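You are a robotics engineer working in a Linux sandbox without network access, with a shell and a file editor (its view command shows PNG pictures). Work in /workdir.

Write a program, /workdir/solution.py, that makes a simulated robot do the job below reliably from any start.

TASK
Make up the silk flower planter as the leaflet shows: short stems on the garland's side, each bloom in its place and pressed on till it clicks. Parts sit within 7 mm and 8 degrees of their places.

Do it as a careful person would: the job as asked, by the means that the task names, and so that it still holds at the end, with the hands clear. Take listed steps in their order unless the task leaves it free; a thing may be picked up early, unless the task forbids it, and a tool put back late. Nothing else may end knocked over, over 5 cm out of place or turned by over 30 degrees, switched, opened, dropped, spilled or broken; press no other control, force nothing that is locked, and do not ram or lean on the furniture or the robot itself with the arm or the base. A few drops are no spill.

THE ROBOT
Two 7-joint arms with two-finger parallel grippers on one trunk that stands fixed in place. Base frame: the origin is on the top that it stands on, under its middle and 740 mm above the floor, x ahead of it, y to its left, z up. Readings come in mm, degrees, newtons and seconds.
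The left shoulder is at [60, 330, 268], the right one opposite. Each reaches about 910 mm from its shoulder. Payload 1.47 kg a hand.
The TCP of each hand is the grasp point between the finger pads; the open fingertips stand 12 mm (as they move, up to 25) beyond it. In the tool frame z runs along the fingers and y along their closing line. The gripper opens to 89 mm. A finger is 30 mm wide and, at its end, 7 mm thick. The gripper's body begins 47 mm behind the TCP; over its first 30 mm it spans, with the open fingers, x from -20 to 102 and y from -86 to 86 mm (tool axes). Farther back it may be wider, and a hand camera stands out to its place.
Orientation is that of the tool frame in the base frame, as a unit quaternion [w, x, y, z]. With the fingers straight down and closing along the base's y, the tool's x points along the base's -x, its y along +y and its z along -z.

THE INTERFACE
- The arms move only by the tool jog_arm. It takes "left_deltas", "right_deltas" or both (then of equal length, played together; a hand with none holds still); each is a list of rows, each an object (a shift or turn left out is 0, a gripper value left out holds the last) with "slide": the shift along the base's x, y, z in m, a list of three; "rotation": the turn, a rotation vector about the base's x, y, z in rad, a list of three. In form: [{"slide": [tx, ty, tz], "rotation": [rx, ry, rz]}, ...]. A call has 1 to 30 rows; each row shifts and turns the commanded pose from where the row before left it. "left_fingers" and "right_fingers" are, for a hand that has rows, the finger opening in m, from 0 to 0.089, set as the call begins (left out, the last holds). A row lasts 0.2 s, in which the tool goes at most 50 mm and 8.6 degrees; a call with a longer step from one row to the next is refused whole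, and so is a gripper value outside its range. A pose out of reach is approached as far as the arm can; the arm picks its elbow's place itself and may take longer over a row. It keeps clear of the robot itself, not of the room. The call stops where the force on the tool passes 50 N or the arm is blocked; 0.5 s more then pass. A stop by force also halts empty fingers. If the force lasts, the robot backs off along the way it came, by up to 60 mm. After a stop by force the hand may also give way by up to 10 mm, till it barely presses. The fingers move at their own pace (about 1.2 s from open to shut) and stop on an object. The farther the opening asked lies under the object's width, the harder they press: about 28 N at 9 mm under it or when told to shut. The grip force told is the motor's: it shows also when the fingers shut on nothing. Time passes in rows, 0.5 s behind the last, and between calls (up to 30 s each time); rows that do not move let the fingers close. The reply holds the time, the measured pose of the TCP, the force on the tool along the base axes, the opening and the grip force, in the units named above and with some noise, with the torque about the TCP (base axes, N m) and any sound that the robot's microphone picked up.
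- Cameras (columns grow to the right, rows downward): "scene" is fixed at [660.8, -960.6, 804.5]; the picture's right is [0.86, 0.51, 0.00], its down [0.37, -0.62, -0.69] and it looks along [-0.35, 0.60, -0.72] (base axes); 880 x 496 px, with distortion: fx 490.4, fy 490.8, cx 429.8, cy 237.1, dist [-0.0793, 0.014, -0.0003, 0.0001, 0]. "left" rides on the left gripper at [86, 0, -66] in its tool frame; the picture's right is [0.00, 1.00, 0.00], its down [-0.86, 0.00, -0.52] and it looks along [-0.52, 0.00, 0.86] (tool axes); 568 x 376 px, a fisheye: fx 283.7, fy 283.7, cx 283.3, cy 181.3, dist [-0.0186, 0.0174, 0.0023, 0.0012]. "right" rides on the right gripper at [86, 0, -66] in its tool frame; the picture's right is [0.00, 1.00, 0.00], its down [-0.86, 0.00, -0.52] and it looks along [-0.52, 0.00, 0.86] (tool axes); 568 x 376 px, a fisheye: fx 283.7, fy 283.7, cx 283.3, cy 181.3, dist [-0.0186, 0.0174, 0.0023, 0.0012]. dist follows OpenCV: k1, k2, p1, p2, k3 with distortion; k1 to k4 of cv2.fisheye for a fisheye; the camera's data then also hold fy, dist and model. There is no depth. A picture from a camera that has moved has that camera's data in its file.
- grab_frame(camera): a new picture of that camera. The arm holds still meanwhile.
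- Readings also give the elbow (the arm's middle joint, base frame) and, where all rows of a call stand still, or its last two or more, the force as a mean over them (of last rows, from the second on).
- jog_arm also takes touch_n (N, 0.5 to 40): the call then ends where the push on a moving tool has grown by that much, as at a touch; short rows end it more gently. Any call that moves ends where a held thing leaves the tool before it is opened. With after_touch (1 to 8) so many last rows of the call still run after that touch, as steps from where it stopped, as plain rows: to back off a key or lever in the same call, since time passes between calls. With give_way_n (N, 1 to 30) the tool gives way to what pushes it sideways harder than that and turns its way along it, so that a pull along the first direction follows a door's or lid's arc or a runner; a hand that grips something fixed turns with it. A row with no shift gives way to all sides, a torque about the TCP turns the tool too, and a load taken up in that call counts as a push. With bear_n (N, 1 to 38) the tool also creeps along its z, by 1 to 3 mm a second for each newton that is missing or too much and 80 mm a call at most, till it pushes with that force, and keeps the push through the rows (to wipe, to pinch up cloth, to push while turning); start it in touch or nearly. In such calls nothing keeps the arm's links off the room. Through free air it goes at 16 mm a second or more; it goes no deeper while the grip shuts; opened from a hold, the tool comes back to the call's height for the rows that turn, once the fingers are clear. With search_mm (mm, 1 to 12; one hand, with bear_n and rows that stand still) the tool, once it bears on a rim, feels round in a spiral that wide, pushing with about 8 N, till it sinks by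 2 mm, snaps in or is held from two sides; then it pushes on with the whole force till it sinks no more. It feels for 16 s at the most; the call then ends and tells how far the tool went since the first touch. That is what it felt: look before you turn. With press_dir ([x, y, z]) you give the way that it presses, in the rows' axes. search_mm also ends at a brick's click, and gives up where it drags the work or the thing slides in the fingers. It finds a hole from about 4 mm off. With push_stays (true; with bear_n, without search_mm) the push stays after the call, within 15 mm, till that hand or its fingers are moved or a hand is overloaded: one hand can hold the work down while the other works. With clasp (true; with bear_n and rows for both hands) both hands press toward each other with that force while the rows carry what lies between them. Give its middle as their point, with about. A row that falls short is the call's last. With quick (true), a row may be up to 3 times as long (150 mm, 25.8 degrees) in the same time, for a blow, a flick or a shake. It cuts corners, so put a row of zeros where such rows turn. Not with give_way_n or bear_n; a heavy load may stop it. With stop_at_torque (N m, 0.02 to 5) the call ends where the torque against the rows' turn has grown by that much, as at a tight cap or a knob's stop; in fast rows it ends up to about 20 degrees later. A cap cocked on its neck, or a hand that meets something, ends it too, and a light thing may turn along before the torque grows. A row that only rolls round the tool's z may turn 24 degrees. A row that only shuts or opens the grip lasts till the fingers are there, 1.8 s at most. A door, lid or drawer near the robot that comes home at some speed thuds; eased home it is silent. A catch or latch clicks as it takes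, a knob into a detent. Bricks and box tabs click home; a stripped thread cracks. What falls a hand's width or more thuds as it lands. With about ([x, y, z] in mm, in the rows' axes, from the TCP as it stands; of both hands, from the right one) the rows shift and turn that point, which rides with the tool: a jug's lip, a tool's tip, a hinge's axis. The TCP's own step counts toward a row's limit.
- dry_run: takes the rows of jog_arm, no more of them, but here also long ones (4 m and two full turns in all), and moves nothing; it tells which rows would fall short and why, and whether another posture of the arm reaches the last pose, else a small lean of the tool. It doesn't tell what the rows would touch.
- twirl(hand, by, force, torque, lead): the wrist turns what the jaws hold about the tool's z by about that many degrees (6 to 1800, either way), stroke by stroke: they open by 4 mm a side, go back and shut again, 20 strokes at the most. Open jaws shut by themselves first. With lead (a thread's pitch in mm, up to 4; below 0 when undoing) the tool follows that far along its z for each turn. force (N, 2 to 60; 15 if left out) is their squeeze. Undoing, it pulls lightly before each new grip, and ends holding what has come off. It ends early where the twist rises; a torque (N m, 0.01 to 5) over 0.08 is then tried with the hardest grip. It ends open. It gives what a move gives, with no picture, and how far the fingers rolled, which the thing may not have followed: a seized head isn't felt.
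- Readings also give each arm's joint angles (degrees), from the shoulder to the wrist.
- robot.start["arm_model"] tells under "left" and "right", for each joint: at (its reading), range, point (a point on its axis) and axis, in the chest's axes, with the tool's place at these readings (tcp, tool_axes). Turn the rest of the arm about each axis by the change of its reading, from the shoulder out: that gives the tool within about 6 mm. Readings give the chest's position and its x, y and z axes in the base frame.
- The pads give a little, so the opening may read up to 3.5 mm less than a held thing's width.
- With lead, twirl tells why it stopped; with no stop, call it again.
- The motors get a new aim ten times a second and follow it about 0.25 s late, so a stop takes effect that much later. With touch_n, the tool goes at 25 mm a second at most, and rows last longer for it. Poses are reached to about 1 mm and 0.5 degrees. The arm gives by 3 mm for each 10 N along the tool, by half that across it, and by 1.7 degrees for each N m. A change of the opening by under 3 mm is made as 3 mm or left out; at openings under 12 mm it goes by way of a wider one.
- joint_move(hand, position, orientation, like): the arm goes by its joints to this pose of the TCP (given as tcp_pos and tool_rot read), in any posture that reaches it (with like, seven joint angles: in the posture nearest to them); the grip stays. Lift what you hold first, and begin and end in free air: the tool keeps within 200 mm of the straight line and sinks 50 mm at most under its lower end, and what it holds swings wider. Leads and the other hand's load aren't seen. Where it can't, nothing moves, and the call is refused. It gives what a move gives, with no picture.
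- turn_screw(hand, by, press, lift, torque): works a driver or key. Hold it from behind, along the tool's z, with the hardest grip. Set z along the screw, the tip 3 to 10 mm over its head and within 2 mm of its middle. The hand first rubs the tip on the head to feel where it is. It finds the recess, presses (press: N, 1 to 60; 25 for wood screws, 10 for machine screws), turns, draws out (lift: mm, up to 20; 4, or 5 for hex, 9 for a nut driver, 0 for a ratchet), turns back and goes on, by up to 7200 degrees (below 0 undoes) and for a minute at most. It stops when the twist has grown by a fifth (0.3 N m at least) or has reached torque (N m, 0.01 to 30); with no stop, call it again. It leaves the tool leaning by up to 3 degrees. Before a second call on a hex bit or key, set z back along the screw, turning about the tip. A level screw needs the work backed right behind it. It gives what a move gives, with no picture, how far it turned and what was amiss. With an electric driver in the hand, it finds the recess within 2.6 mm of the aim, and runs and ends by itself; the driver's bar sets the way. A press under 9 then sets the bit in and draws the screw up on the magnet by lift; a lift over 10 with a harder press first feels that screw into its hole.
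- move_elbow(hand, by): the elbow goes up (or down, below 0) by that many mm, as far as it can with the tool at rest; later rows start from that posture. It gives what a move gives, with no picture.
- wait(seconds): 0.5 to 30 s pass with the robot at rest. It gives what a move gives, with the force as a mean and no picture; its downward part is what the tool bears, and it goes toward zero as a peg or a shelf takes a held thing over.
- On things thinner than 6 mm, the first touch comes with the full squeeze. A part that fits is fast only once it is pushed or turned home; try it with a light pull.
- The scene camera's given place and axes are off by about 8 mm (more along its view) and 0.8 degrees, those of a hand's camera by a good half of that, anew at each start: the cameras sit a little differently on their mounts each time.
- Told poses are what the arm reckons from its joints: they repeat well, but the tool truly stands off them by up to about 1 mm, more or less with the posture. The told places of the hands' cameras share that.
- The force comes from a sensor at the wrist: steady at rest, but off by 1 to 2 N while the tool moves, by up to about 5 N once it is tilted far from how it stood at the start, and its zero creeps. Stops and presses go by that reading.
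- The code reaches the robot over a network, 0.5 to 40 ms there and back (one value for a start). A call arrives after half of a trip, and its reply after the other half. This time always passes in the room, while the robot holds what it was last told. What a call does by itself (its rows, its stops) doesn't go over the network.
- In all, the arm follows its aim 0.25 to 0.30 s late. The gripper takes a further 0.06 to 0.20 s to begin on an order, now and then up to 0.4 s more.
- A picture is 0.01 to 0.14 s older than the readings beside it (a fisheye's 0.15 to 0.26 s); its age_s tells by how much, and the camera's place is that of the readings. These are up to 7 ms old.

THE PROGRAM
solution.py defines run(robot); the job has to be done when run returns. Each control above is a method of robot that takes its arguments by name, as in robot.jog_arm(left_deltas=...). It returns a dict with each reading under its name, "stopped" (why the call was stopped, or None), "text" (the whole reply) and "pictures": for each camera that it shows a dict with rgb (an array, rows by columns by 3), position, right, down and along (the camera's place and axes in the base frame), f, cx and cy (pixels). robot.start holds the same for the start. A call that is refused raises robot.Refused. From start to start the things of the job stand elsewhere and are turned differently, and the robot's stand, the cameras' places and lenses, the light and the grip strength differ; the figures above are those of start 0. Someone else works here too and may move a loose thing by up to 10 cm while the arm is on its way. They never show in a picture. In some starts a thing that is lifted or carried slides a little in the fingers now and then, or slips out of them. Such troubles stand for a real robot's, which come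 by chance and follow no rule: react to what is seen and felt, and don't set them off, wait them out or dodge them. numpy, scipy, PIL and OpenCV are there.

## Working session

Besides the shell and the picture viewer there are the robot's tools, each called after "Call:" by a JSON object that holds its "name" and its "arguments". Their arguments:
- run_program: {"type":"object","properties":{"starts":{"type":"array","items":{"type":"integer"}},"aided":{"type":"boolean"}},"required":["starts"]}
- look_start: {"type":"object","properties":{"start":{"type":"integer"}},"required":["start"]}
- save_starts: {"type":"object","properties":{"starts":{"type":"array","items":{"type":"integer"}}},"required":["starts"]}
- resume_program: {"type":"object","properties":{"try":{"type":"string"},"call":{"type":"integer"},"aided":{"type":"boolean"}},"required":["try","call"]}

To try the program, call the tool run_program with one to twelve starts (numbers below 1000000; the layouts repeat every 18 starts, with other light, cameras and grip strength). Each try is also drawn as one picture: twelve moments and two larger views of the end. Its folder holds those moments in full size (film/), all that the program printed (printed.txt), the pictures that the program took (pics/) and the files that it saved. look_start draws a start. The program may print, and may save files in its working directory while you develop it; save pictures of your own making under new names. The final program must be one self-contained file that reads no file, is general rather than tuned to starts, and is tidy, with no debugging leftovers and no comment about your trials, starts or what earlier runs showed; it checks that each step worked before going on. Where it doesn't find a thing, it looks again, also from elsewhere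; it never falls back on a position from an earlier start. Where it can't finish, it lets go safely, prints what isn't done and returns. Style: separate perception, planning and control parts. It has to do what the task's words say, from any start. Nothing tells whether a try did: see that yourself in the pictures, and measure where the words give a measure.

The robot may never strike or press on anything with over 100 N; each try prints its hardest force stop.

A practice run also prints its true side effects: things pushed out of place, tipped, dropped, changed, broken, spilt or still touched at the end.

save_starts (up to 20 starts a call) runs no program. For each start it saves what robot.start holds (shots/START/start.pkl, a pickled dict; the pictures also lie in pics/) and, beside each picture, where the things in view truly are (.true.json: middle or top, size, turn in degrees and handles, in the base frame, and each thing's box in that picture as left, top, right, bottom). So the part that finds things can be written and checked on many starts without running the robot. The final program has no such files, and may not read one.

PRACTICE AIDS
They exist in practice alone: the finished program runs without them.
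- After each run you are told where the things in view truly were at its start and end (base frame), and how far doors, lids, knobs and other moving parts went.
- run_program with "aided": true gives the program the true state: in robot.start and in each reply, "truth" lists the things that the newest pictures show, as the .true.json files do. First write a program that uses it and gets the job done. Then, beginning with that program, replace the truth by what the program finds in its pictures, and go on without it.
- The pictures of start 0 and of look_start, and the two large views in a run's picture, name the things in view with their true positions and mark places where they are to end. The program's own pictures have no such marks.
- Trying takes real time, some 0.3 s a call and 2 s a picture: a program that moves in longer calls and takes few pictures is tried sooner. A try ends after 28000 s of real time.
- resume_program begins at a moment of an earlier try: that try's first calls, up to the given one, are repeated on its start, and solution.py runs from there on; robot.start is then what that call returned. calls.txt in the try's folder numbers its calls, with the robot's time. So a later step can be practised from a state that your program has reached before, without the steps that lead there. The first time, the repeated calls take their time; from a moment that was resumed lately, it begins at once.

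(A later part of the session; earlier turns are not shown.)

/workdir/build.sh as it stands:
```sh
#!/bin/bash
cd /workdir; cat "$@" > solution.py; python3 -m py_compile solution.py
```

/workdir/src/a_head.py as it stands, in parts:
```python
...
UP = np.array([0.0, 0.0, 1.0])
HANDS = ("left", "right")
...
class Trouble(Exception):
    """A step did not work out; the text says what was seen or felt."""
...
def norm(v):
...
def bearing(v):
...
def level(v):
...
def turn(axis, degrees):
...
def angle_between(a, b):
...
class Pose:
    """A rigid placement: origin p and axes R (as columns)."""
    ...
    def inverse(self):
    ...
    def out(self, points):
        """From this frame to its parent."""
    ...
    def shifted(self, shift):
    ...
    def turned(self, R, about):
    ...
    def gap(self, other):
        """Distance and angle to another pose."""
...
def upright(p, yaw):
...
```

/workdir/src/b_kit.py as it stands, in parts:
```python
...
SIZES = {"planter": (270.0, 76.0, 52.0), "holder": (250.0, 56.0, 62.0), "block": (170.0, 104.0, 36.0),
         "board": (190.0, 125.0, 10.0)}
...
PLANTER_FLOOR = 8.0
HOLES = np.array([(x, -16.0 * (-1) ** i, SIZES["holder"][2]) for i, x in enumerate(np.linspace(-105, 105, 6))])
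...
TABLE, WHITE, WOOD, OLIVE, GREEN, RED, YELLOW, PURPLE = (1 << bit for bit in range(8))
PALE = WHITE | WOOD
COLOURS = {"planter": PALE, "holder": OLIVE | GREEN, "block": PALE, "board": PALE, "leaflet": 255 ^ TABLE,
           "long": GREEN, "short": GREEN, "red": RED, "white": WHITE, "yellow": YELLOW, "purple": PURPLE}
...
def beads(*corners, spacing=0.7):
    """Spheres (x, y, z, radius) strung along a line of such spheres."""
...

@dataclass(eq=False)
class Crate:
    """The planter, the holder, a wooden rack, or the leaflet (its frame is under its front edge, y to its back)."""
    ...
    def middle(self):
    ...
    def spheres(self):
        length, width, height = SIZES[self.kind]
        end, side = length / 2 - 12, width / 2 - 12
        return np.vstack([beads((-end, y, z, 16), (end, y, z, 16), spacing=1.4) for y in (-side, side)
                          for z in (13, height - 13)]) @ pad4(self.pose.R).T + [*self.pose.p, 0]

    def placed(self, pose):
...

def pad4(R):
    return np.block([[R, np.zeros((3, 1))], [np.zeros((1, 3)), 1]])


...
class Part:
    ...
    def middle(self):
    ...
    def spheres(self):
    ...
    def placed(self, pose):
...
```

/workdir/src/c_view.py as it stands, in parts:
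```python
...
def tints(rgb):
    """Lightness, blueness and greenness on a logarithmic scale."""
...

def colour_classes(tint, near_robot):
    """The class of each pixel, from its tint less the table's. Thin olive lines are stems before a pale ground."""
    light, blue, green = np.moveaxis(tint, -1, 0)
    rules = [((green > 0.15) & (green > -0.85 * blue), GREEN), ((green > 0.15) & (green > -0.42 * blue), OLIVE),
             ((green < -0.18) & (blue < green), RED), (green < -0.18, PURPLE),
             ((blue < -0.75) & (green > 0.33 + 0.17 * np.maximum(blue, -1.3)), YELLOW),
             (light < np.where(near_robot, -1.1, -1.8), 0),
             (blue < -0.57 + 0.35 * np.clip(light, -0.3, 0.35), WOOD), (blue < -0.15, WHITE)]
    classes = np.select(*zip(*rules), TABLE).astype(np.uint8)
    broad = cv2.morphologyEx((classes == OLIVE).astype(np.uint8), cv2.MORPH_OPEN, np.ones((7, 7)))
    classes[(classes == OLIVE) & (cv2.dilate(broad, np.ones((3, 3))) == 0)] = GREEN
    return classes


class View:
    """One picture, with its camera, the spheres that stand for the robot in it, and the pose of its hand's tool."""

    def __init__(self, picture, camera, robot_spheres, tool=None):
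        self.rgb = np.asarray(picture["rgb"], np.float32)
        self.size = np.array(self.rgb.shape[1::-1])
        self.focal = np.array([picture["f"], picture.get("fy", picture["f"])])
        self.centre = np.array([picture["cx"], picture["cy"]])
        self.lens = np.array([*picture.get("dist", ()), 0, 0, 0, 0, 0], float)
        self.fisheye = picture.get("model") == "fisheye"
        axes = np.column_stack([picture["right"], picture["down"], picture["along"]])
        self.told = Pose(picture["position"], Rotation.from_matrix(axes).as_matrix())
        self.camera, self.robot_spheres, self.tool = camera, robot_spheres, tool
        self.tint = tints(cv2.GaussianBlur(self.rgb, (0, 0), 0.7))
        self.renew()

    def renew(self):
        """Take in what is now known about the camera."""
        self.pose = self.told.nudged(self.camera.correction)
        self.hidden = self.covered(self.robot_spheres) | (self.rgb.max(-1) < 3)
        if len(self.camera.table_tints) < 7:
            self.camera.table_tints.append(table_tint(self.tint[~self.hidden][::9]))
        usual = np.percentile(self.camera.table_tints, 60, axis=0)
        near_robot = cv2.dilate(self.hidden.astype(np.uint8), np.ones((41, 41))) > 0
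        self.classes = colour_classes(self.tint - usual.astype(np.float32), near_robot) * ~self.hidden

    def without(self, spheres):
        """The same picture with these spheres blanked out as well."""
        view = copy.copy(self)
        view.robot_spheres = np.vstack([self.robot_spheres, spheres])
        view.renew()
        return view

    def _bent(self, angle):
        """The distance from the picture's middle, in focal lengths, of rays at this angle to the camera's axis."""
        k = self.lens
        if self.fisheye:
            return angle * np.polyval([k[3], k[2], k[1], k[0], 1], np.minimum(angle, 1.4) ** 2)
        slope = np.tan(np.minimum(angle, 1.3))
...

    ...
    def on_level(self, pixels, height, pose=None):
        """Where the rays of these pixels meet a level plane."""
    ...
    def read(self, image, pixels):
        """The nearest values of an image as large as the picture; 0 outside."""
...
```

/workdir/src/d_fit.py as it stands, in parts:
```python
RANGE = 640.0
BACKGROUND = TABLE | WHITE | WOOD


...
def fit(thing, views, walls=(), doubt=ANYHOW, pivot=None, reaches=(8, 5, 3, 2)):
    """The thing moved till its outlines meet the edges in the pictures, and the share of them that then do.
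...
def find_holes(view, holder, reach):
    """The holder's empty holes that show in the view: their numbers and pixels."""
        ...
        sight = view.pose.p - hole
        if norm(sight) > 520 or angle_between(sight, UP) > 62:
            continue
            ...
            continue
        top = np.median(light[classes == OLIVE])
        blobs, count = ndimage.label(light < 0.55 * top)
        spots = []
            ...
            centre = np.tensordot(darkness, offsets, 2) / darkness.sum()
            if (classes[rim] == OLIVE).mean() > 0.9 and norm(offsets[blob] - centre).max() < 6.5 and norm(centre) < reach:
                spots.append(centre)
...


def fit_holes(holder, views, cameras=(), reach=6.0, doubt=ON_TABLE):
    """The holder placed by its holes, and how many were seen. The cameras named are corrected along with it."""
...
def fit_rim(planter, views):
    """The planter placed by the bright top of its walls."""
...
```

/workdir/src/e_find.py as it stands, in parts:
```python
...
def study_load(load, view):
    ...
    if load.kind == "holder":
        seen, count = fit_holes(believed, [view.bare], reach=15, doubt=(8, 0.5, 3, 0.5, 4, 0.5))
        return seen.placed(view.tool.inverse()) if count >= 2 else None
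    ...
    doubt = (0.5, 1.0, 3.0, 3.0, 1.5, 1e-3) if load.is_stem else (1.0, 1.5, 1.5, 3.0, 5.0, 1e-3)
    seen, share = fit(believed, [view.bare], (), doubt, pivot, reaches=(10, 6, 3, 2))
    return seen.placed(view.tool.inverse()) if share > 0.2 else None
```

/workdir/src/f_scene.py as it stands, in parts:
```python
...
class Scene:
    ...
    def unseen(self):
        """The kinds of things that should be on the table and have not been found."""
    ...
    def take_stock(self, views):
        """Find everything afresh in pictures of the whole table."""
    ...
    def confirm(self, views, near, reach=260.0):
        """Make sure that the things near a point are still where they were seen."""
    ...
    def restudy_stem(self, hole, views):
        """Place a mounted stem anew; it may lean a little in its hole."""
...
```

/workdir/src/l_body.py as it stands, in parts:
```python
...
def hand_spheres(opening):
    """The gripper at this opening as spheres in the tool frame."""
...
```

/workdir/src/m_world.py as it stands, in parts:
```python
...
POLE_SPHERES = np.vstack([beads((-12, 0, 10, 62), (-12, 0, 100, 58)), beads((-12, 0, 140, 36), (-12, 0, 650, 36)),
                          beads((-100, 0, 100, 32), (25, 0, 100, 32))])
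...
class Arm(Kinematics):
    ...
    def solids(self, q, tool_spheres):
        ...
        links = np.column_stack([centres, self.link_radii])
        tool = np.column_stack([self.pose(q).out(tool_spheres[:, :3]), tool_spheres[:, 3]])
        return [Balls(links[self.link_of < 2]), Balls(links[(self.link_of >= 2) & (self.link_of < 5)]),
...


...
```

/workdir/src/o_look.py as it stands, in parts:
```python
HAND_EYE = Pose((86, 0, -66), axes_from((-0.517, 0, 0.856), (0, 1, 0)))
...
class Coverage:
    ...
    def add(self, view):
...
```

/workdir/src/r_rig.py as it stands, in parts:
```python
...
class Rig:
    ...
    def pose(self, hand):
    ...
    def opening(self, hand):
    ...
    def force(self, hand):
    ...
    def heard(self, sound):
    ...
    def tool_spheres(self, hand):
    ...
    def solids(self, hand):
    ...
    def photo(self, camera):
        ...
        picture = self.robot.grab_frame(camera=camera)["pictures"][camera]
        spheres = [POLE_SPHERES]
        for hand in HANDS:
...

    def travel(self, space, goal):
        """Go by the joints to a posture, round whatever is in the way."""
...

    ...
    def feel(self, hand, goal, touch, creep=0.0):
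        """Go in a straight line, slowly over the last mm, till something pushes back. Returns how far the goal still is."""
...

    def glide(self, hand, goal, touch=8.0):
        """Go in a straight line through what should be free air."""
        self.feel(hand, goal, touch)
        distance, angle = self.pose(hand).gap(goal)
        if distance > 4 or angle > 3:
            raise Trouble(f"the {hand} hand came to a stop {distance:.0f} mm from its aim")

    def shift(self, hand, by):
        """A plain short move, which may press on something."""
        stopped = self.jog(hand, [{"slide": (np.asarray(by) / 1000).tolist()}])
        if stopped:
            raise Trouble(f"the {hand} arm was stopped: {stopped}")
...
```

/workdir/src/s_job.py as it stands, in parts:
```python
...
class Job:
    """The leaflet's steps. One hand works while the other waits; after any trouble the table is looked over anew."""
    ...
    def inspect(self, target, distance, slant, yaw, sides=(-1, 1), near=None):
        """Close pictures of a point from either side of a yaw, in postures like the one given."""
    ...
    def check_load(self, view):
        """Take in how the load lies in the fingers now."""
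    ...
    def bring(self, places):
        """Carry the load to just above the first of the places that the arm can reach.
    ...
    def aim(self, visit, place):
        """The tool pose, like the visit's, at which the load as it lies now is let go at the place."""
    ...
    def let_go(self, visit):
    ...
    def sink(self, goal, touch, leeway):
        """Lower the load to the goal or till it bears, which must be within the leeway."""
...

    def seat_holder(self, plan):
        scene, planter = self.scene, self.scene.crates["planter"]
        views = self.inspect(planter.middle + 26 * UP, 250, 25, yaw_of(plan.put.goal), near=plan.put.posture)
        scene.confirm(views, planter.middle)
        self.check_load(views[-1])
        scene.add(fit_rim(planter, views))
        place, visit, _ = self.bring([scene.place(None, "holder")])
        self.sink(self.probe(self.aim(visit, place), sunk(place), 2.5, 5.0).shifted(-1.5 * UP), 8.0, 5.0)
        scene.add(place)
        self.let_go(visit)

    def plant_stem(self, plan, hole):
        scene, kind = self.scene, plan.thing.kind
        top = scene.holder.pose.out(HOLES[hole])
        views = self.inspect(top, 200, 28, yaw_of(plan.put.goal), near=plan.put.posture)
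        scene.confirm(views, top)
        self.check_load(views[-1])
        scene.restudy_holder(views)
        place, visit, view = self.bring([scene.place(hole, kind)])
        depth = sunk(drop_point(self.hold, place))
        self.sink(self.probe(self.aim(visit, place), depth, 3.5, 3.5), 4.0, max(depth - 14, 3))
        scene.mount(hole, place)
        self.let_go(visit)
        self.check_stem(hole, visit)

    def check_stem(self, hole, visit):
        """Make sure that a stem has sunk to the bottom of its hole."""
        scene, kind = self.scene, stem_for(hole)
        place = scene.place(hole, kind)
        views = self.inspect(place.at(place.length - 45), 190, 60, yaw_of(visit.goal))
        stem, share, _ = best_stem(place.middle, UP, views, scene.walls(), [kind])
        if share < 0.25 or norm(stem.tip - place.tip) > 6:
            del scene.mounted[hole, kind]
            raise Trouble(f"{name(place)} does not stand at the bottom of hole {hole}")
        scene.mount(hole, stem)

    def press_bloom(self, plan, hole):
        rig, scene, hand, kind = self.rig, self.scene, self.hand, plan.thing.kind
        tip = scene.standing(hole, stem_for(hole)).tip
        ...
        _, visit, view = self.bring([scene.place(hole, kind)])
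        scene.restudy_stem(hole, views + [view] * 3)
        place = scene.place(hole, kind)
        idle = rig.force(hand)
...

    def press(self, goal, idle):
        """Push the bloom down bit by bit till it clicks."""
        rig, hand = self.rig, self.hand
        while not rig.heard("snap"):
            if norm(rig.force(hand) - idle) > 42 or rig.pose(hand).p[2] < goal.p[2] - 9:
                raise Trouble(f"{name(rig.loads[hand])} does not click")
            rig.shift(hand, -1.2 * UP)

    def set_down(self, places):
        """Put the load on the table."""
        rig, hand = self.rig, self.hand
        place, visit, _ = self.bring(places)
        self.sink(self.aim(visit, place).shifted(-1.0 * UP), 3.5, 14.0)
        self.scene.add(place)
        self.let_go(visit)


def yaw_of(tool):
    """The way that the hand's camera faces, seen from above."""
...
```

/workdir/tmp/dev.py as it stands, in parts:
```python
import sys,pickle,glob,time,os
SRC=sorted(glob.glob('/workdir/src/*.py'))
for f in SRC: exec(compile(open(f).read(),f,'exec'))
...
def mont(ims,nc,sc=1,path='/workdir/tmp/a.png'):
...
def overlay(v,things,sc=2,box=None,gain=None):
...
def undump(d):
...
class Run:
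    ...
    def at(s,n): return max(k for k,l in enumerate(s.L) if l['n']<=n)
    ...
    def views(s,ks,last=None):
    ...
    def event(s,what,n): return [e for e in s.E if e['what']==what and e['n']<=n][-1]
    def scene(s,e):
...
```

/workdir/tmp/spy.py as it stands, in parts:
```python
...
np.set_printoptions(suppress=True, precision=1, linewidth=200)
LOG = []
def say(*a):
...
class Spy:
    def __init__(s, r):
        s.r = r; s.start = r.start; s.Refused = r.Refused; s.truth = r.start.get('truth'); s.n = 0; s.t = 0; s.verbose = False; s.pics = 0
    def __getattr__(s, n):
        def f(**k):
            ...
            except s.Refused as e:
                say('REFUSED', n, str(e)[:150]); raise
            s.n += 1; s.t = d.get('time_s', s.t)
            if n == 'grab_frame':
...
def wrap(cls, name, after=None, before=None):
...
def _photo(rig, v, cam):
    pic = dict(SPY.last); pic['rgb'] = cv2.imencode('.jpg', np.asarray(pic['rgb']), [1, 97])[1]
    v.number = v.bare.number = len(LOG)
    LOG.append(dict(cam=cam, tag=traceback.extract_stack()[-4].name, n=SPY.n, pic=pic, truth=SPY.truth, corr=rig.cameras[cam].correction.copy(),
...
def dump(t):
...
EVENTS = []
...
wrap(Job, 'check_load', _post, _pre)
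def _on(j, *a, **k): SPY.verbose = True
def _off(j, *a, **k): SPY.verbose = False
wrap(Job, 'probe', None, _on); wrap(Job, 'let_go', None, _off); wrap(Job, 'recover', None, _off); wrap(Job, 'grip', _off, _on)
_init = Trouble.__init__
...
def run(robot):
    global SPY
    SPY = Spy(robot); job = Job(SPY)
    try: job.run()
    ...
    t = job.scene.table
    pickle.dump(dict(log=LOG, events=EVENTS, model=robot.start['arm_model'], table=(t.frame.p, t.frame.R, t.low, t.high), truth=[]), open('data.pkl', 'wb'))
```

View /workdir/tmp/a.png

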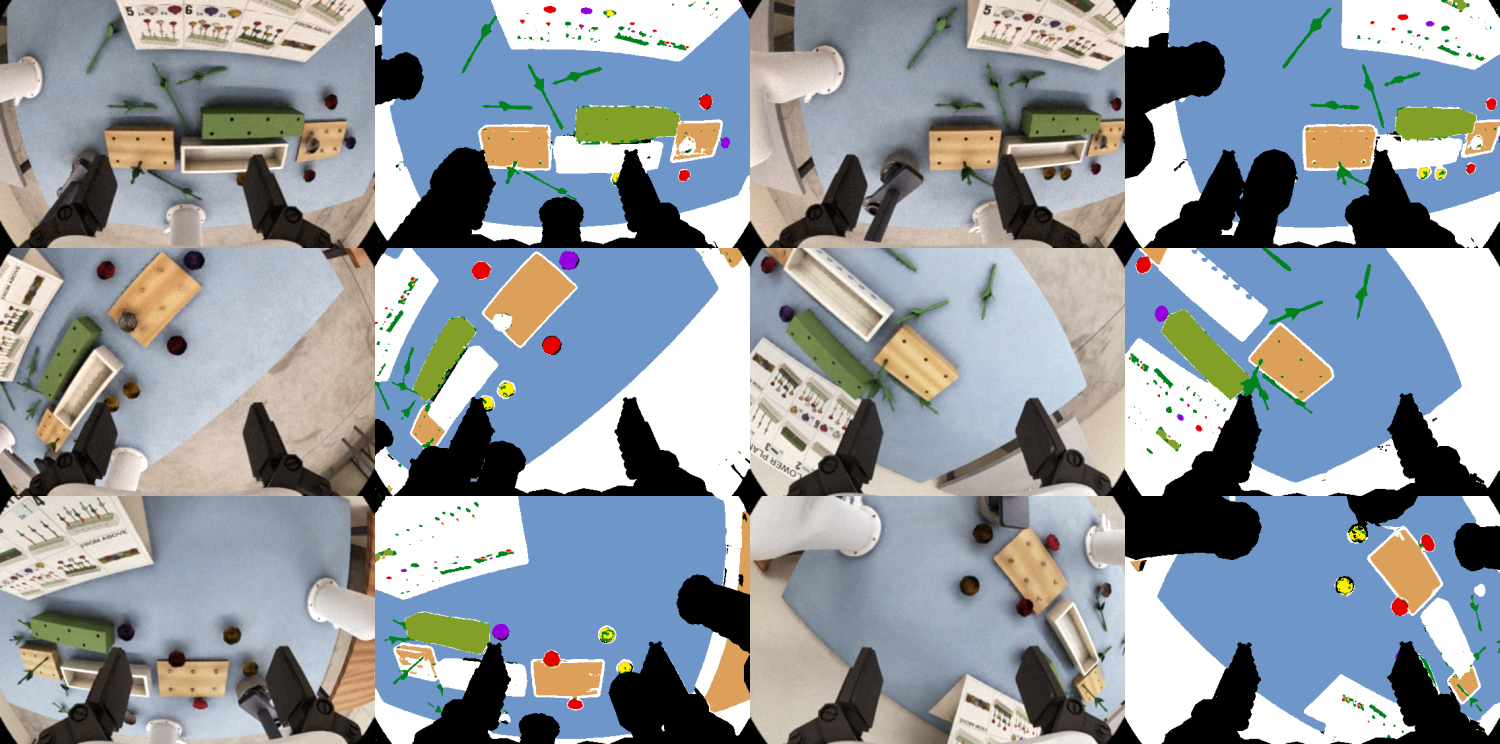

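```bash
cd /workdir && cat > tmp/ed.py <<'EOF'
class Ed:
    def __init__(s,name):
        import glob; s.p=glob.glob('/workdir/src/'+name+'*.py')[0] if '/' not in name else '/workdir/'+name; s.s=open(s.p).read()
    def rep(s,a,b):
        assert s.s.count(a)==1,(s.s.count(a),a); s.s=s.s.replace(a,b); s.save(); return s
    def between(s,a,b,new):
        assert s.s.count(a)==1,(s.s.count(a),a); i=s.s.index(a); j=s.s.index(b,i+1) if b else len(s.s); s.s=s.s[:i]+new+s.s[j:]; s.save(); return s
    def save(s): open(s.p,'w').write(s.s)
EOF
python3 - <<'EOF'
exec(open('/workdir/tmp/ed.py').read())
e=Ed('c_')
e.between('def colour_classes','class View','''def colour_classes(tint, near_robot):
    """The class of each pixel, from its tint less the table's."""
    light, blue, green = np.moveaxis(tint, -1, 0)
    rules = [((green > 0.15) & (green > -0.85 * blue), GREEN), ((green > 0.15) & (green > -0.42 * blue), OLIVE),
             ((green < -0.18) & (blue < green), RED), (green < -0.18, PURPLE),
             ((blue < -0.75) & (green > 0.33 + 0.17 * np.maximum(blue, -1.3)), YELLOW),
             (light < np.where(near_robot, -1.1, -1.8), 0),
             (blue < -0.57 + 0.35 * np.clip(light, -0.3, 0.35), WOOD), (blue < -0.15, WHITE)]
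    return np.select(*zip(*rules), TABLE).astype(np.uint8)


def with_stems(classes, ground_classes, contrast):
    """Stems blur into their ground: thin lines count as green if they are olive, or darker and greener than it."""
    broad = cv2.morphologyEx((classes == OLIVE).astype(np.uint8), cv2.MORPH_OPEN, np.ones((7, 7)))
    olive = (classes == OLIVE) & (cv2.dilate(broad, np.ones((3, 3))) == 0)
    dark = (contrast[..., 0] < -0.25) & (contrast[..., 2] > 0.06) & (ground_classes & BACKGROUND > 0)
    return np.where(olive | dark & (classes & (BACKGROUND | YELLOW) > 0), GREEN, classes).astype(np.uint8)


''')
e.rep('''        self.tint = tints(cv2.GaussianBlur(self.rgb, (0, 0), 0.7))
''','''        smooth = cv2.GaussianBlur(self.rgb, (0, 0), 0.7)
        self.tint, self.ground_tint = tints(smooth), tints(cv2.morphologyEx(smooth, cv2.MORPH_CLOSE, np.ones((9, 9))))
''')
e.rep('''        self.classes = colour_classes(self.tint - usual.astype(np.float32), near_robot) * ~self.hidden
''','''        classes = [colour_classes(tint - usual.astype(np.float32), near_robot) for tint in (self.tint, self.ground_tint)]
        self.classes = with_stems(*classes, self.tint - self.ground_tint) * ~self.hidden
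''')
e.between('    def without(self','    def _bent','''    def hiding(self, spheres):
        """The same picture with these spheres blanked out instead."""
        view = copy.copy(self)
        view.robot_spheres = spheres
        view.renew()
        return view

    def bare(self):
        """The picture for what is at the fingers, before which only the gripper can stand."""
        return self.hiding(self.robot_spheres[norm(self.robot_spheres[:, :3] - self.tool.p) < 130])

''')
Ed('d_').rep('BACKGROUND = TABLE | WHITE | WOOD\n','')
Ed('b_').rep('PALE = WHITE | WOOD\n','PALE, BACKGROUND = WHITE | WOOD, TABLE | WHITE | WOOD\n')
e=Ed('c_')
e.rep('''    """One picture, with its camera, the spheres that stand for the robot in it, and the pose of its hand's tool."""

    def __init__(self, picture, camera, robot_spheres, tool=None):''','''    """One picture with its camera and the spheres that stand for the robot and its load, which are blanked out.

    A hand's picture also has the pose of its tool and the spheres of its gripper."""

    def __init__(self, picture, camera, robot_spheres, tool=None, gripper=None):''')
e.rep("self.camera, self.robot_spheres, self.tool = camera, robot_spheres, tool","self.camera, self.robot_spheres, self.tool, self.gripper = camera, robot_spheres, tool, gripper")
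e.between('    def hiding(self','    def _bent','''    def bare(self):
        """The same picture for what is at the fingers, where nothing but the gripper can be in the way."""
        view = copy.copy(self)
        view.robot_spheres = self.gripper
        view.renew()
        return view

''')
e=Ed('r_')
e.between('        spheres = [POLE_SPHERES]','    def travel','''        spheres, grippers = [POLE_SPHERES], {}
        for hand in HANDS:
            *links, _ = self.solids(hand)
            grippers[hand] = placed_spheres(hand_spheres(self.opening(hand)), self.pose(hand)) + [0, 0, 0, 1]
            spheres += [np.column_stack([balls.centres, balls.radii + 6]) for balls in links]
            spheres += [grippers[hand], self.arms[hand].flange]
            if self.loads[hand]:
                spheres.append(placed_spheres(self.loads[hand].spheres(), self.pose(hand)) + [0, 0, 0, 2])
        tool = self.pose(camera) if camera in HANDS else None
        return View(picture, self.cameras[camera], np.vstack(spheres), tool, grippers.get(camera))

''')
e=Ed('b_')
e.rep('''        return np.vstack([beads((-end, y, z, 16), (end, y, z, 16), spacing=1.4) for y in (-side, side)
                          for z in (13, height - 13)]) @ pad4(self.pose.R).T + [*self.pose.p, 0]
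''','''        rows = [beads((-end, y, z, 16), (end, y, z, 16), spacing=1.4) for y in (-side, side) for z in (13, height - 13)]
        return placed_spheres(np.vstack(rows), self.pose)
''')
e.between('def pad4','@dataclass(eq=False)\nclass Part','')
e.rep('''@dataclass(eq=False)
class Crate''','''def placed_spheres(spheres, pose):
    return np.column_stack([pose.out(spheres[:, :3]), spheres[:, 3]])


@dataclass(eq=False)
class Crate''')
Ed('m_').rep("tool = np.column_stack([self.pose(q).out(tool_spheres[:, :3]), tool_spheres[:, 3]])","tool = placed_spheres(tool_spheres, self.pose(q))")
Ed('e_').rep("fit_holes(believed, [view.bare]","fit_holes(believed, [view.bare()]").rep("fit(believed, [view.bare]","fit(believed, [view.bare()]")
Ed('tmp/spy.py').rep("v.number = v.bare.number = len(LOG)","v.number = len(LOG)")
EOF
cat > tmp/q.py <<'EOF'
exec(open('/workdir/tmp/dev.py').read())
ims=[]
for name in ('016_start0','016_start1','016_start5'):
    R=Run(name); first=None
    for k,l in enumerate(R.L):
        if l['load'] and l['load'][0]=='holder':
            v=R.view(k); b=v.bare(); 
            if first is None or l['n']-lastn>30: first=v.load
            lastn=l['n']
            seen,c=fit_holes(first.placed(v.tool),[b],reach=15,doubt=(8,0.5,3,0.5,4,0.5)); d=first.pose.inverse()*v.tool.inverse()*seen.pose
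            nums,px=find_holes(b,seen,6)
            print(name,l['n'],nums,'top shift',d.out((0,0,62))-(0,0,62),np.degrees(Rotation.from_matrix(d.R).as_rotvec()),px.round(1).tolist())
            if len(ims)<6 and name=='016_start1': 
                im=overlay(b,[seen],1)
                for p in px: cv2.circle(im,tuple(np.rint(p).astype(int).tolist()),3,(255,0,0),-1)
                ims.append(im)
mont(ims,3,0.8)
for name,n in (('016_start1',51),('016_start5',50),('016_start0',52)):
    R=Run(name); e=R.event('stock',n); V=R.views(e['views'],R.at(n)+1); sc=R.scene(e); t=time.time(); sc.take_stock(V); print(sc.unseen(),[(s.kind,s.middle.round().tolist()) for s in sc.loose],time.time()-t)
EOF
python3 tmp/q.py
```

```text
016_start0 81 [2, 3, 4] top shift [ 0.37 -0.97  0.65] [-0.05  0.14 -0.05] [[311.5, 297.5], [226.4, 227.9], [326.5, 108.1]]
016_start0 84 [2, 4] top shift [-0.21 -0.27  0.86] [-0.01 -0.37  0.06] [[312.9, 297.1], [328.4, 108.2]]
016_start0 88 [2, 3, 4] top shift [-0.27 -0.86  0.63] [-0.08  0.33 -0.11] [[312.3, 297.6], [227.1, 227.6], [327.5, 107.9]]
016_start1 174 [1, 3] top shift [ 1.95 -1.22 -1.87] [-0.01 -1.95 -0.04] [[316.6, 123.7], [305.2, 297.8]]
016_start1 177 [1, 2, 3] top shift [-0.03 -0.03 -0.19] [ 0.09 -0.39 -0.01] [[317.3, 123.3], [225.5, 231.2], [305.7, 297.6]]
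016_start1 181 [1, 3] top shift [ 1.09 -0.87 -1.59] [-0.01 -1.79 -0.03] [[316.7, 123.4], [305.3, 297.6]]
016_start1 190 [1, 2, 3, 4] top shift [ 4.11  0.01 -1.68] [-0.02  8.08 -0.09] [[321.1, 141.6], [226.7, 239.3], [305.2, 292.1], [248.5, 323.1]]
016_start1 195 [1, 2] top shift [ 4.83  0.19 -1.79] [ 0.07  6.82 -0.33] [[321.1, 141.9], [226.5, 239.3]]
016_start1 416 [2, 3, 4] top shift [ 1.3  -1.34  0.52] [-0.05 -0.11 -0.05] [[306.2, 292.2], [224.9, 224.1], [318.4, 112.5]]
016_start1 419 [2, 3, 4] top shift [ 0.44 -0.63  0.2 ] [ 0.02 -0.26  0.04] [[306.6, 292.2], [225.8, 224.9], [319.0, 113.0]]
016_start1 423 [1, 2, 3, 4] top shift [ 0.38 -1.08  0.42] [ 0.06 -0.02 -0.02] [[246.7, 333.4], [306.5, 292.1], [225.8, 224.6], [318.9, 112.5]]
016_start5 141 [1, 2, 3] top shift [ 0.46 -0.62  0.27] [-0.    0.14  0.05] [[371.5, 101.5], [261.6, 221.3], [339.0, 292.8]]
016_start5 144 [1, 2, 3] top shift [ 0.26 -0.38  0.21] [-0.03  0.25  0.12] [[371.9, 102.0], [261.9, 221.8], [339.1, 292.9]]
016_start5 148 [1, 2, 3] top shift [ 0.23 -0.53  0.04] [-0.05 -0.04  0.05] [[371.8, 101.6], [262.2, 221.4], [339.0, 292.8]]
[] [('long', [295.0, 174.0, 8.0]), ('long', [310.0, -35.0, 14.0]), ('short', [230.0, 17.0, 16.0]), ('long', [137.0, -213.0, 15.0]), ('short', [395.0, -50.0, 15.0]), ('short', [142.0, -89.0, 65.0]), ('red', [620.0, -344.0, 26.0]), ('red', [440.0, -502.0, 26.0]), ('white', [495.0, -398.0, 37.0]), ('yellow', [329.0, -389.0, 30.0]), ('yellow', [288.0, -327.0, 30.0]), ('purple', [627.0, -541.0, 25.0])] 8.490939378738403
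[] [('long', [263.0, 378.0, 13.0]), ('short', [365.0, 587.0, 16.0]), ('short', [411.0, 449.0, 15.0]), ('short', [621.0, 347.0, 16.0]), ('long', [513.0, 368.0, 93.0]), ('long', [631.0, 420.0, 14.0]), ('red', [243.0, 68.0, 26.0]), ('red', [81.0, 137.0, 17.0]), ('white', [183.0, 358.0, 26.0]), ('yellow', [193.0, -69.0, 27.0]), ('yellow', [79.0, -43.0, 27.0]), ('purple', [379.0, 104.0, 26.0])] 9.620113372802734
[] [('long', [311.0, -32.0, 14.0]), ('long', [61.0, -201.0, 14.0]), ('short', [270.0, -272.0, 16.0]), ('long', [216.0, 62.0, 15.0]), ('short', [164.0, -195.0, 16.0]), ('short', [179.0, -124.0, 65.0]), ('red', [663.0, -574.0, 27.0]), ('red', [494.0, -546.0, 27.0]), ('white', [632.0, -378.0, 27.0]), ('yellow', [531.0, -376.0, 37.0]), ('yellow', [550.0, -591.0, 28.0]), ('purple', [703.0, -411.0, 26.0])] 8.37386441230774
```

View /workdir/tmp/a.png

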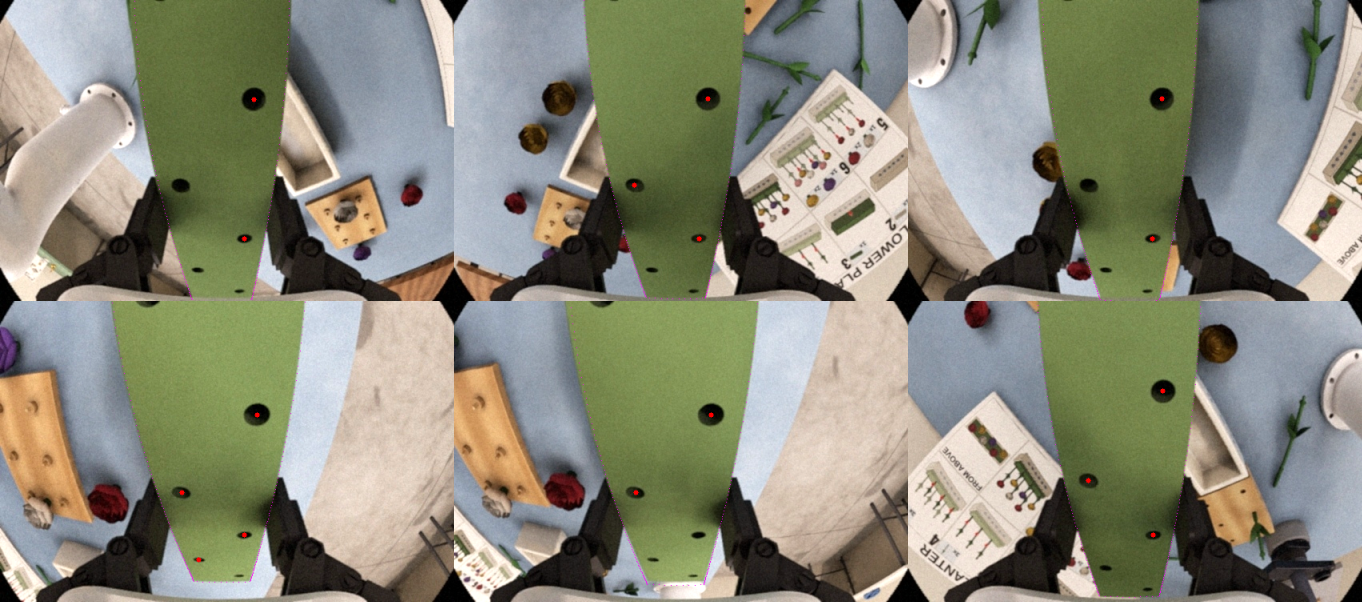

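```bash
cd /workdir && python3 - <<'EOF'
exec(open('/workdir/tmp/ed.py').read())
e=Ed('d_')
e.rep("angle_between(sight, UP) > 62","angle_between(sight, holder.pose.R[:, 2]) > 66")
e.rep("        top = np.median(light[classes == OLIVE])\n","        top = ndimage.grey_closing(ndimage.gaussian_filter(light, 1.5), 35) + 1\n")
e.rep("(classes[rim] == OLIVE).mean() > 0.9","(classes[rim] == OLIVE).mean() > 0.75")
e=Ed('e_')
e.rep('''        seen, count = fit_holes(believed, [view.bare()], reach=15, doubt=(8, 0.5, 3, 0.5, 4, 0.5))
''','''        seen, count = fit_holes(believed, [view.bare()], reach=15, doubt=(8, 0.5, 3, 0.2, 4, 0.2))
        if seen.pose.gap(believed.pose)[1] < 2.2:
            seen, count = fit_holes(believed, [view.bare()], reach=15, doubt=(8, 0.5, 3, 0.2, 0.2, 0.2))
''')
e=Ed('r_')
e.between('    def glide(','    def shift(','''    def glide(self, hand, goal, touch=8.0):
        """Go in a straight line through what should be free air."""
        for _ in range(2):
            self.feel(hand, goal, touch)
            distance, angle = self.pose(hand).gap(goal)
            if self.state["stopped"] or distance < 2.5 and angle < 2:
                break
        if distance > 4 or angle > 3:
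            raise Trouble(f"the {hand} hand came to a stop {distance:.0f} mm from its aim")

''')
e=Ed('s_')
e.between('    def seat_holder','    def plant_stem','''    def seat_holder(self, plan):
        scene, planter = self.scene, self.scene.crates["planter"]
        views = self.inspect(planter.middle + 26 * UP, 250, 25, yaw_of(plan.put.goal), near=plan.put.posture)
        scene.confirm(views, planter.middle)
        self.check_load(views[-1])
        scene.add(fit_rim(planter, views))
        place, visit, _ = self.bring([scene.place(None, "holder")])
        goal = self.enter_planter(self.aim(visit, place))
        self.sink(goal.shifted(-1.5 * UP), 8.0, 5.0)
        holder = self.rig.loads[self.hand].placed(self.rig.pose(self.hand)).pose
        scene.add(Crate("planter", upright(level(holder.p), bearing(holder.R[:, 0]))))
        scene.add(scene.place(None, "holder"))
        self.let_go(visit)

    def enter_planter(self, goal):
        """Dip a corner of the holder in, bring it up against the end wall and then the side wall, and level it.

        Returns the goal as far aside as the walls turned out to be."""
        rig, hand, dip = self.rig, self.hand, 7.0
        holder = rig.loads[hand].placed(goal).pose
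        end, side = (axis * np.sign(axis @ own) for axis, own in zip(holder.R.T[:2], -goal.R.T[:2]))
        corner = holder.p + end * SIZES["holder"][0] / 2 + side * SIZES["holder"][1] / 2
        pitch, roll = turn(np.cross(UP, end), 4), turn(np.cross(UP, side), 12)
        offset = (SIZES["planter"][2] - PLANTER_FLOOR - dip) * UP - 5 * end - 5 * side

        def held(lean, shift=0.0):
            return goal.turned(lean, corner).shifted(offset + shift)

        rig.glide(hand, held(pitch @ roll, (dip + 6) * UP))
        self.sink(held(pitch @ roll), 4.0, 2.5)
        for wall, lean, then in ((end, pitch @ roll, roll), (side, roll, np.eye(3))):
            short = rig.feel(hand, held(lean, 9.5 * wall), 4.0, creep=9.5)
            offset = offset + (9.5 - short - 2 + dip * (lean @ UP) @ wall) * wall
            rig.glide(hand, held(lean, -dip * ((lean @ UP) @ wall) * wall))
            rig.glide(hand, held(then))
        return goal.shifted(level(offset))

''')
e.between('    def press(self','    def set_down','''    def press(self, goal, idle):
        """Push the bloom straight down, bit by bit, till it clicks; then take the push off."""
        rig, hand = self.rig, self.hand
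        start = asked = rig.pose(hand).p
        try:
            while not rig.heard("snap"):
                here = rig.pose(hand).p
                if norm(rig.force(hand) - idle) > 42 or here[2] < goal.p[2] - 9:
                    raise Trouble(f"{name(rig.loads[hand])} does not click")
                step = 0.7 * level(start - here) - 1.2 * UP
                rig.shift(hand, step)
                asked = asked + step
        finally:
            if not rig.state["stopped"]:
                rig.shift(hand, rig.pose(hand).p - asked)

''')
e.rep("        scene.restudy_stem(hole, views + [view] * 3)\n","        scene.restudy_stem(hole, views + [view.bare()] * 3)\n")
e=Ed('tmp/spy.py')
e.rep("say('REFUSED', n, str(e)[:150]); raise","say('REFUSED', n, str(e)[:60], np.round(k.get('like', 0)), np.array(s.d[k['hand'] + '_joint angles'])); s.note(k, False); raise")
e.rep("            s.n += 1;","            if n == 'joint_move': s.note(k, True)\n            s.d = d; s.n += 1;")
e.rep("    def __getattr__(s, n):","""    def note(s, k, ok):
        load = s.job.rig.loads[k['hand']]
        MOVES.append(dict(n=s.n, hand=k['hand'], ok=ok, like=k['like'], q={h: s.d[h + '_joint angles'] for h in HANDS}, load=load and dump(load), width=s.d[k['hand'] + '_grip_width']))
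    def __getattr__(s, n):""")
e.rep("LOG = []","LOG = []; MOVES = []; FEELS = []").rep("s.n = 0;","s.n = 0; s.d = r.start;").rep("job = Job(SPY)","job = SPY.job = Job(SPY)").rep("events=EVENTS,","events=EVENTS, moves=MOVES, feels=FEELS,")
e.rep("def _on(j","""def _feel(rig, r, hand, goal, touch, creep=0):
    P = rig.pose(hand); FEELS.append((SPY.n, bool(rig.state['stopped']), P.p - goal.p, np.degrees(Rotation.from_matrix(P.R @ goal.R.T).as_rotvec())))
wrap(Rig, 'feel', _feel)
def _on(j""").rep("wrap(Job, 'probe', None, _on);","wrap(Job, 'probe', None, _on); wrap(Job, 'enter_planter', None, _on);")
EOF
python3 tmp/q.py 2>&1 | cut -c1-100 | head -14; ./build.sh src/*.py tmp/spy.py; sed -n 1,30p tmp/t6.py
```

```text
016_start0 81 [1, 2, 3, 4] top shift [ 0.38 -1.    0.62] [-0.1   0.05 -0.02] [[249.1, 338.9], [311.7
016_start0 84 [1, 2, 3, 4] top shift [-0.59 -0.37  0.39] [-0.04  0.26 -0.04] [[250.4, 338.9], [312.8
016_start0 88 [1, 2, 3, 4] top shift [-0.16 -0.92  0.69] [-0.13  0.03 -0.04] [[249.5, 338.9], [312.9
016_start1 174 [1, 2, 3, 4] top shift [ 0.86 -1.54 -0.56] [ 0.06 -0.38 -0.01] [[316.6, 123.7], [225.
016_start1 177 [1, 2, 3, 4] top shift [-0.05 -0.02 -0.22] [ 0.15 -0.4   0.01] [[317.3, 123.4], [225.
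016_start1 181 [1, 2, 3, 4] top shift [ 0.13 -1.14 -0.36] [ 0.   -0.38  0.02] [[316.7, 123.4], [225.
016_start1 190 [1, 2, 3] top shift [ 4.31  0.05 -1.78] [-0.08  7.89 -0.1 ] [[321.1, 141.6], [226.7, 
016_start1 195 [1, 2, 3] top shift [ 4.36  0.32 -2.06] [-0.04  7.99 -0.12] [[321.2, 141.8], [226.6, 
016_start1 416 [1, 2, 3, 4] top shift [ 1.22 -1.37  0.5 ] [-0.04  0.08 -0.01] [[246.4, 333.4], [306.
016_start1 419 [1, 2, 3, 4] top shift [ 0.39 -0.66  0.23] [ 0.01 -0.05  0.07] [[247.0, 333.5], [306.
016_start1 423 [1, 2, 3, 4] top shift [ 0.31 -1.06  0.35] [-0.01  0.07 -0.06] [[246.7, 333.4], [306.
016_start5 141 [1, 2, 3, 4] top shift [ 0.45 -0.71  0.26] [-0.03  0.03 -0.12] [[371.6, 101.5], [261.
016_start5 144 [1, 2, 3, 4] top shift [ 0.27 -0.41  0.23] [-0.03  0.12  0.04] [[372.0, 102.0], [261.
016_start5 148 [1, 2, 3, 4] top shift [ 0.24 -0.6   0.03] [-0.05 -0.15 -0.08] [[371.8, 101.6], [262.
exec(open('/workdir/tmp/dev.py').read())
for r in sys.argv[1:] or RUNS:
    rig,V,T,table,h=calibrated(r); C=[v for v in V if v.tag in('survey','calib')]; t=time.time()
    crates=[h]
    for k in ('leaflet','planter','block','board'):
        c=find_crate(k,C,table,[x.box for x in crates])
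        if c is None: print('  no',k)
        else: crates.append(c)
    t1=time.time(); H=Hull(C,table,crates,CAMERA_POLE+[Turned(level(a.shoulder),UP,[(0,75),(300,75)]) for a in rig.arms.values()]); t2=time.time()
    stems=find_stems(H); t3=time.time(); blooms=[b for k in ('red','white','yellow','purple') for b in find_blooms(H,k)]
    print(r,[(c.kind,c.pose.p[:2].round().tolist()) for c in crates],np.diff([t,t1,t2,t3,time.time()]))
    P=crates[2]; tp=[t for t in T if t['name']=='garland planter'][0]; th=[t for t in T if t['name']=='stem holder'][0]; err=lambda c,t:np.round([*(c.pose.p-t['centre'])[:2],(bearing(c.pose.R[:,0])-t['yaw']+90)%180-90],1)
    print('  planter',err(P,tp),'rim',err(fit_rim(P,C),tp),err(fit_rim(P,[v for v in V if v.tag=='garland']),tp),'holder',err(h,th),'garland',garland_shares(P,[v for v in V if v.tag=='garland'],[x.box for x in crates if x is not P]),round(bearing(P.pose.R[:,0])-tp['yaw']))
    print('  presence',np.round([presence(x,C,[w for c in crates if c is not x for w in c.walls()]) for x in crates+stems+blooms],2))
    report(stems,T,'stem'); report(blooms,T,'bloom')
```

```bash
cd /workdir && cat > tmp/q.py <<'EOF'
exec(open('/workdir/tmp/dev.py').read())
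R=Run('016_start1'); out=[]
for k in range(R.at(160),R.at(200)):
    v=R.view(k)
    if v.tool is not None:
        d=HAND_EYE.inverse()*v.tool.inverse()*v.told; print(R.L[k]['n'],R.L[k]['tag'],d.p,np.degrees(Rotation.from_matrix(d.R).as_rotvec()),R.L[k]['state']['right_tool_rot'],np.round(R.L[k]['pic']['position'],2),np.round(R.L[k]['pic']['right'],5).tolist(), v.camera.correction)
print(R.L[k]['pic'].keys())
EOF
python3 tmp/q.py
```

```text
160 pick [-1.   -0.81 -0.17] [ 0.05 -0.02 -0.05] [-0.075, 0.649, 0.755, -0.066] [ 393.4 -142.7  219.1] [0.9687, 0.1504, -0.1975] [ 5.81 -0.34 -5.31 -0.13  0.11  0.42]
163 pick [ 0.22 -1.38 -1.04] [ 0.04 -0.01 -0.07] [0.095, 0.067, 0.99, 0.083] [ 304.6 -185.6  201.1] [0.1161, 0.9775, 0.176] [ 5.81 -0.34 -5.31 -0.13  0.11  0.42]
167 f [-0.44 -1.53 -0.6 ] [ 0.03 -0.04  0.05] [-0.004, 0.383, 0.924, -0.001] [ 347.6 -148.2  202.5] [0.7082, 0.706, -0.005] [ 5.81 -0.34 -5.31 -0.13  0.11  0.42]
174 seat_holder [-0.93 -0.81 -0.18] [ 0.04 -0.04 -0.05] [-0.041, 0.653, 0.751, -0.089] [ 296.1 -141.2  279.3] [0.9733, 0.1316, -0.1883] [ 5.81 -0.34 -5.31 -0.13  0.11  0.42]
177 seat_holder [ 0.35 -1.18 -0.96] [ 0.08  0.03 -0.03] [0.038, 0.077, 0.992, 0.093] [ 216.5 -219.7  278.3] [0.145, 0.9709, 0.1905] [ 5.81 -0.34 -5.31 -0.13  0.11  0.42]
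181 seat_holder [-0.63 -1.37 -0.64] [-0.01 -0.01 -0.05] [-0.006, 0.391, 0.921, 0.0] [ 259.2 -181.6  204. ] [0.719, 0.695, -0.0053] [ 5.81 -0.34 -5.31 -0.13  0.11  0.42]
190 set_down [0.14 0.44 0.38] [-0.01  0.09  0.08] [0.006, 0.941, -0.339, 0.018] [ 479.9 -683.8  170.8] [-0.6381, -0.77, 0.0011] [ 5.81 -0.34 -5.31 -0.13  0.11  0.42]
195 set_down [0.53 0.4  0.68] [0.02 0.04 0.03] [-0.024, 0.937, -0.342, -0.065] [ 492.  -694.2  153.7] [-0.6443, -0.7648, 0.0003] [ 5.81 -0.34 -5.31 -0.13  0.11  0.42]
dict_keys(['position', 'right', 'down', 'along', 'f', 'cx', 'cy', 'fy', 'dist', 'model', 'age_s', 'rgb'])
```

```bash
cd /workdir && cat > tmp/q.py <<'EOF'
exec(open('/workdir/tmp/dev.py').read())
for name,hand,n1 in (('016_start1','right',165),('016_start5','left',130),('016_start0','right',70)):
    R=Run(name); P=[];O=[];Rs=[]
    for l in R.L:
        if l['cam']==hand:
            st=l['state']; T=Pose(st[hand+'_tcp_pos'],Rotation.from_quat(np.roll(st[hand+'_tool_rot'],-1)).as_matrix())
            P.append(T.p); O.append(np.array(l['pic']['position'])-(T*HAND_EYE).p); Rs.append(T.R)
    P=np.array(P);O=np.array(O);Rs=np.array(Rs)
    A=np.column_stack([np.ones(len(P)),(P-P.mean(0))/100]); c,res,_,_=np.linalg.lstsq(A,O,rcond=None)
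    print(name,'mean',O.mean(0),'sd',O.std(0),'lin resid',(O-A@c).std(0),'tool-frame sd',np.einsum('nij,ni->nj',Rs,O).std(0)); print(c.T)
    ks=[k for k in range(R.at(n1)+1) if R.L[k]['cam']==hand]; V=R.views(ks); h0=undump([c for c in R.event('plan',n1)['crates'] if c[0]=='holder'][0])
    tr=[t for l in R.L[:ks[-1]] for t in l['truth'] if 'holder' in t['name']][0]
    for mode in ('told','tool'):
        if mode=='tool':
            for v in V: v.told=Pose((v.tool*HAND_EYE).p,v.told.R)
        h=h0
        for _ in range(2):
            h,n=fit_holes(h,V,[V[0].camera],6)
            for v in V: v.renew()
        res=[]
        for v in V:
            nums,px=find_holes(v,h,5)
            if nums: res.append((v.on_level(px,62)-h.pose.out(HOLES[nums])).mean(0)[:2])
        print('  ',mode,V[0].camera.correction,'err',h.middle-tr['centre'],'per-view rms',np.sqrt(np.square(res).mean()).round(2),len(res))
EOF
python3 tmp/q.py
```

```text
016_start1 mean [-0.99  0.32  0.01] sd [0.36 0.31 0.21] lin resid [0.33 0.28 0.2 ] tool-frame sd [0.78 0.76 0.26]
[[-0.99  0.16  0.03 -0.  ]
 [ 0.32 -0.01  0.05  0.  ]
 [ 0.01 -0.01  0.02 -0.04]]
   told [ 5.84 -0.14 -5.38 -0.1   0.1   0.42] err [-1.65  0.84  0.  ] per-view rms 0.21 17
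   tool [ 5.65 -0.68 -5.66 -0.14  0.11  0.45] err [-0.55  0.53  0.  ] per-view rms 0.23 17
016_start5 mean [ 0.02 -0.32  0.49] sd [0.34 0.34 0.24] lin resid [0.34 0.33 0.23] tool-frame sd [0.3  0.27 0.19]
[[ 0.02  0.02 -0.02 -0.  ]
 [-0.32 -0.03  0.05 -0.03]
 [ 0.49 -0.02 -0.01  0.05]]
   told [-8.16  3.47  2.3  -0.04 -0.25  0.01] err [ 0.75 -0.56  0.  ] per-view rms 0.25 17
   tool [-8.03  3.16  1.51 -0.07 -0.28  0.  ] err [ 0.86 -0.33  0.  ] per-view rms 0.25 17
016_start0 mean [0.16 1.1  0.01] sd [0.33 0.33 0.23] lin resid [0.31 0.28 0.21] tool-frame sd [0.76 0.76 0.31]
[[ 0.16  0.07  0.01  0.07]
 [ 1.1   0.    0.07 -0.  ]
 [ 0.01  0.04 -0.    0.06]]
   told [ 3.37  0.41  0.51 -0.22  0.13  0.67] err [-0.6   0.76 -0.  ] per-view rms 0.21 15
   tool [ 3.3   0.02  0.2  -0.23  0.15  0.65] err [-0.6 -0.4 -0. ] per-view rms 0.26 15
```

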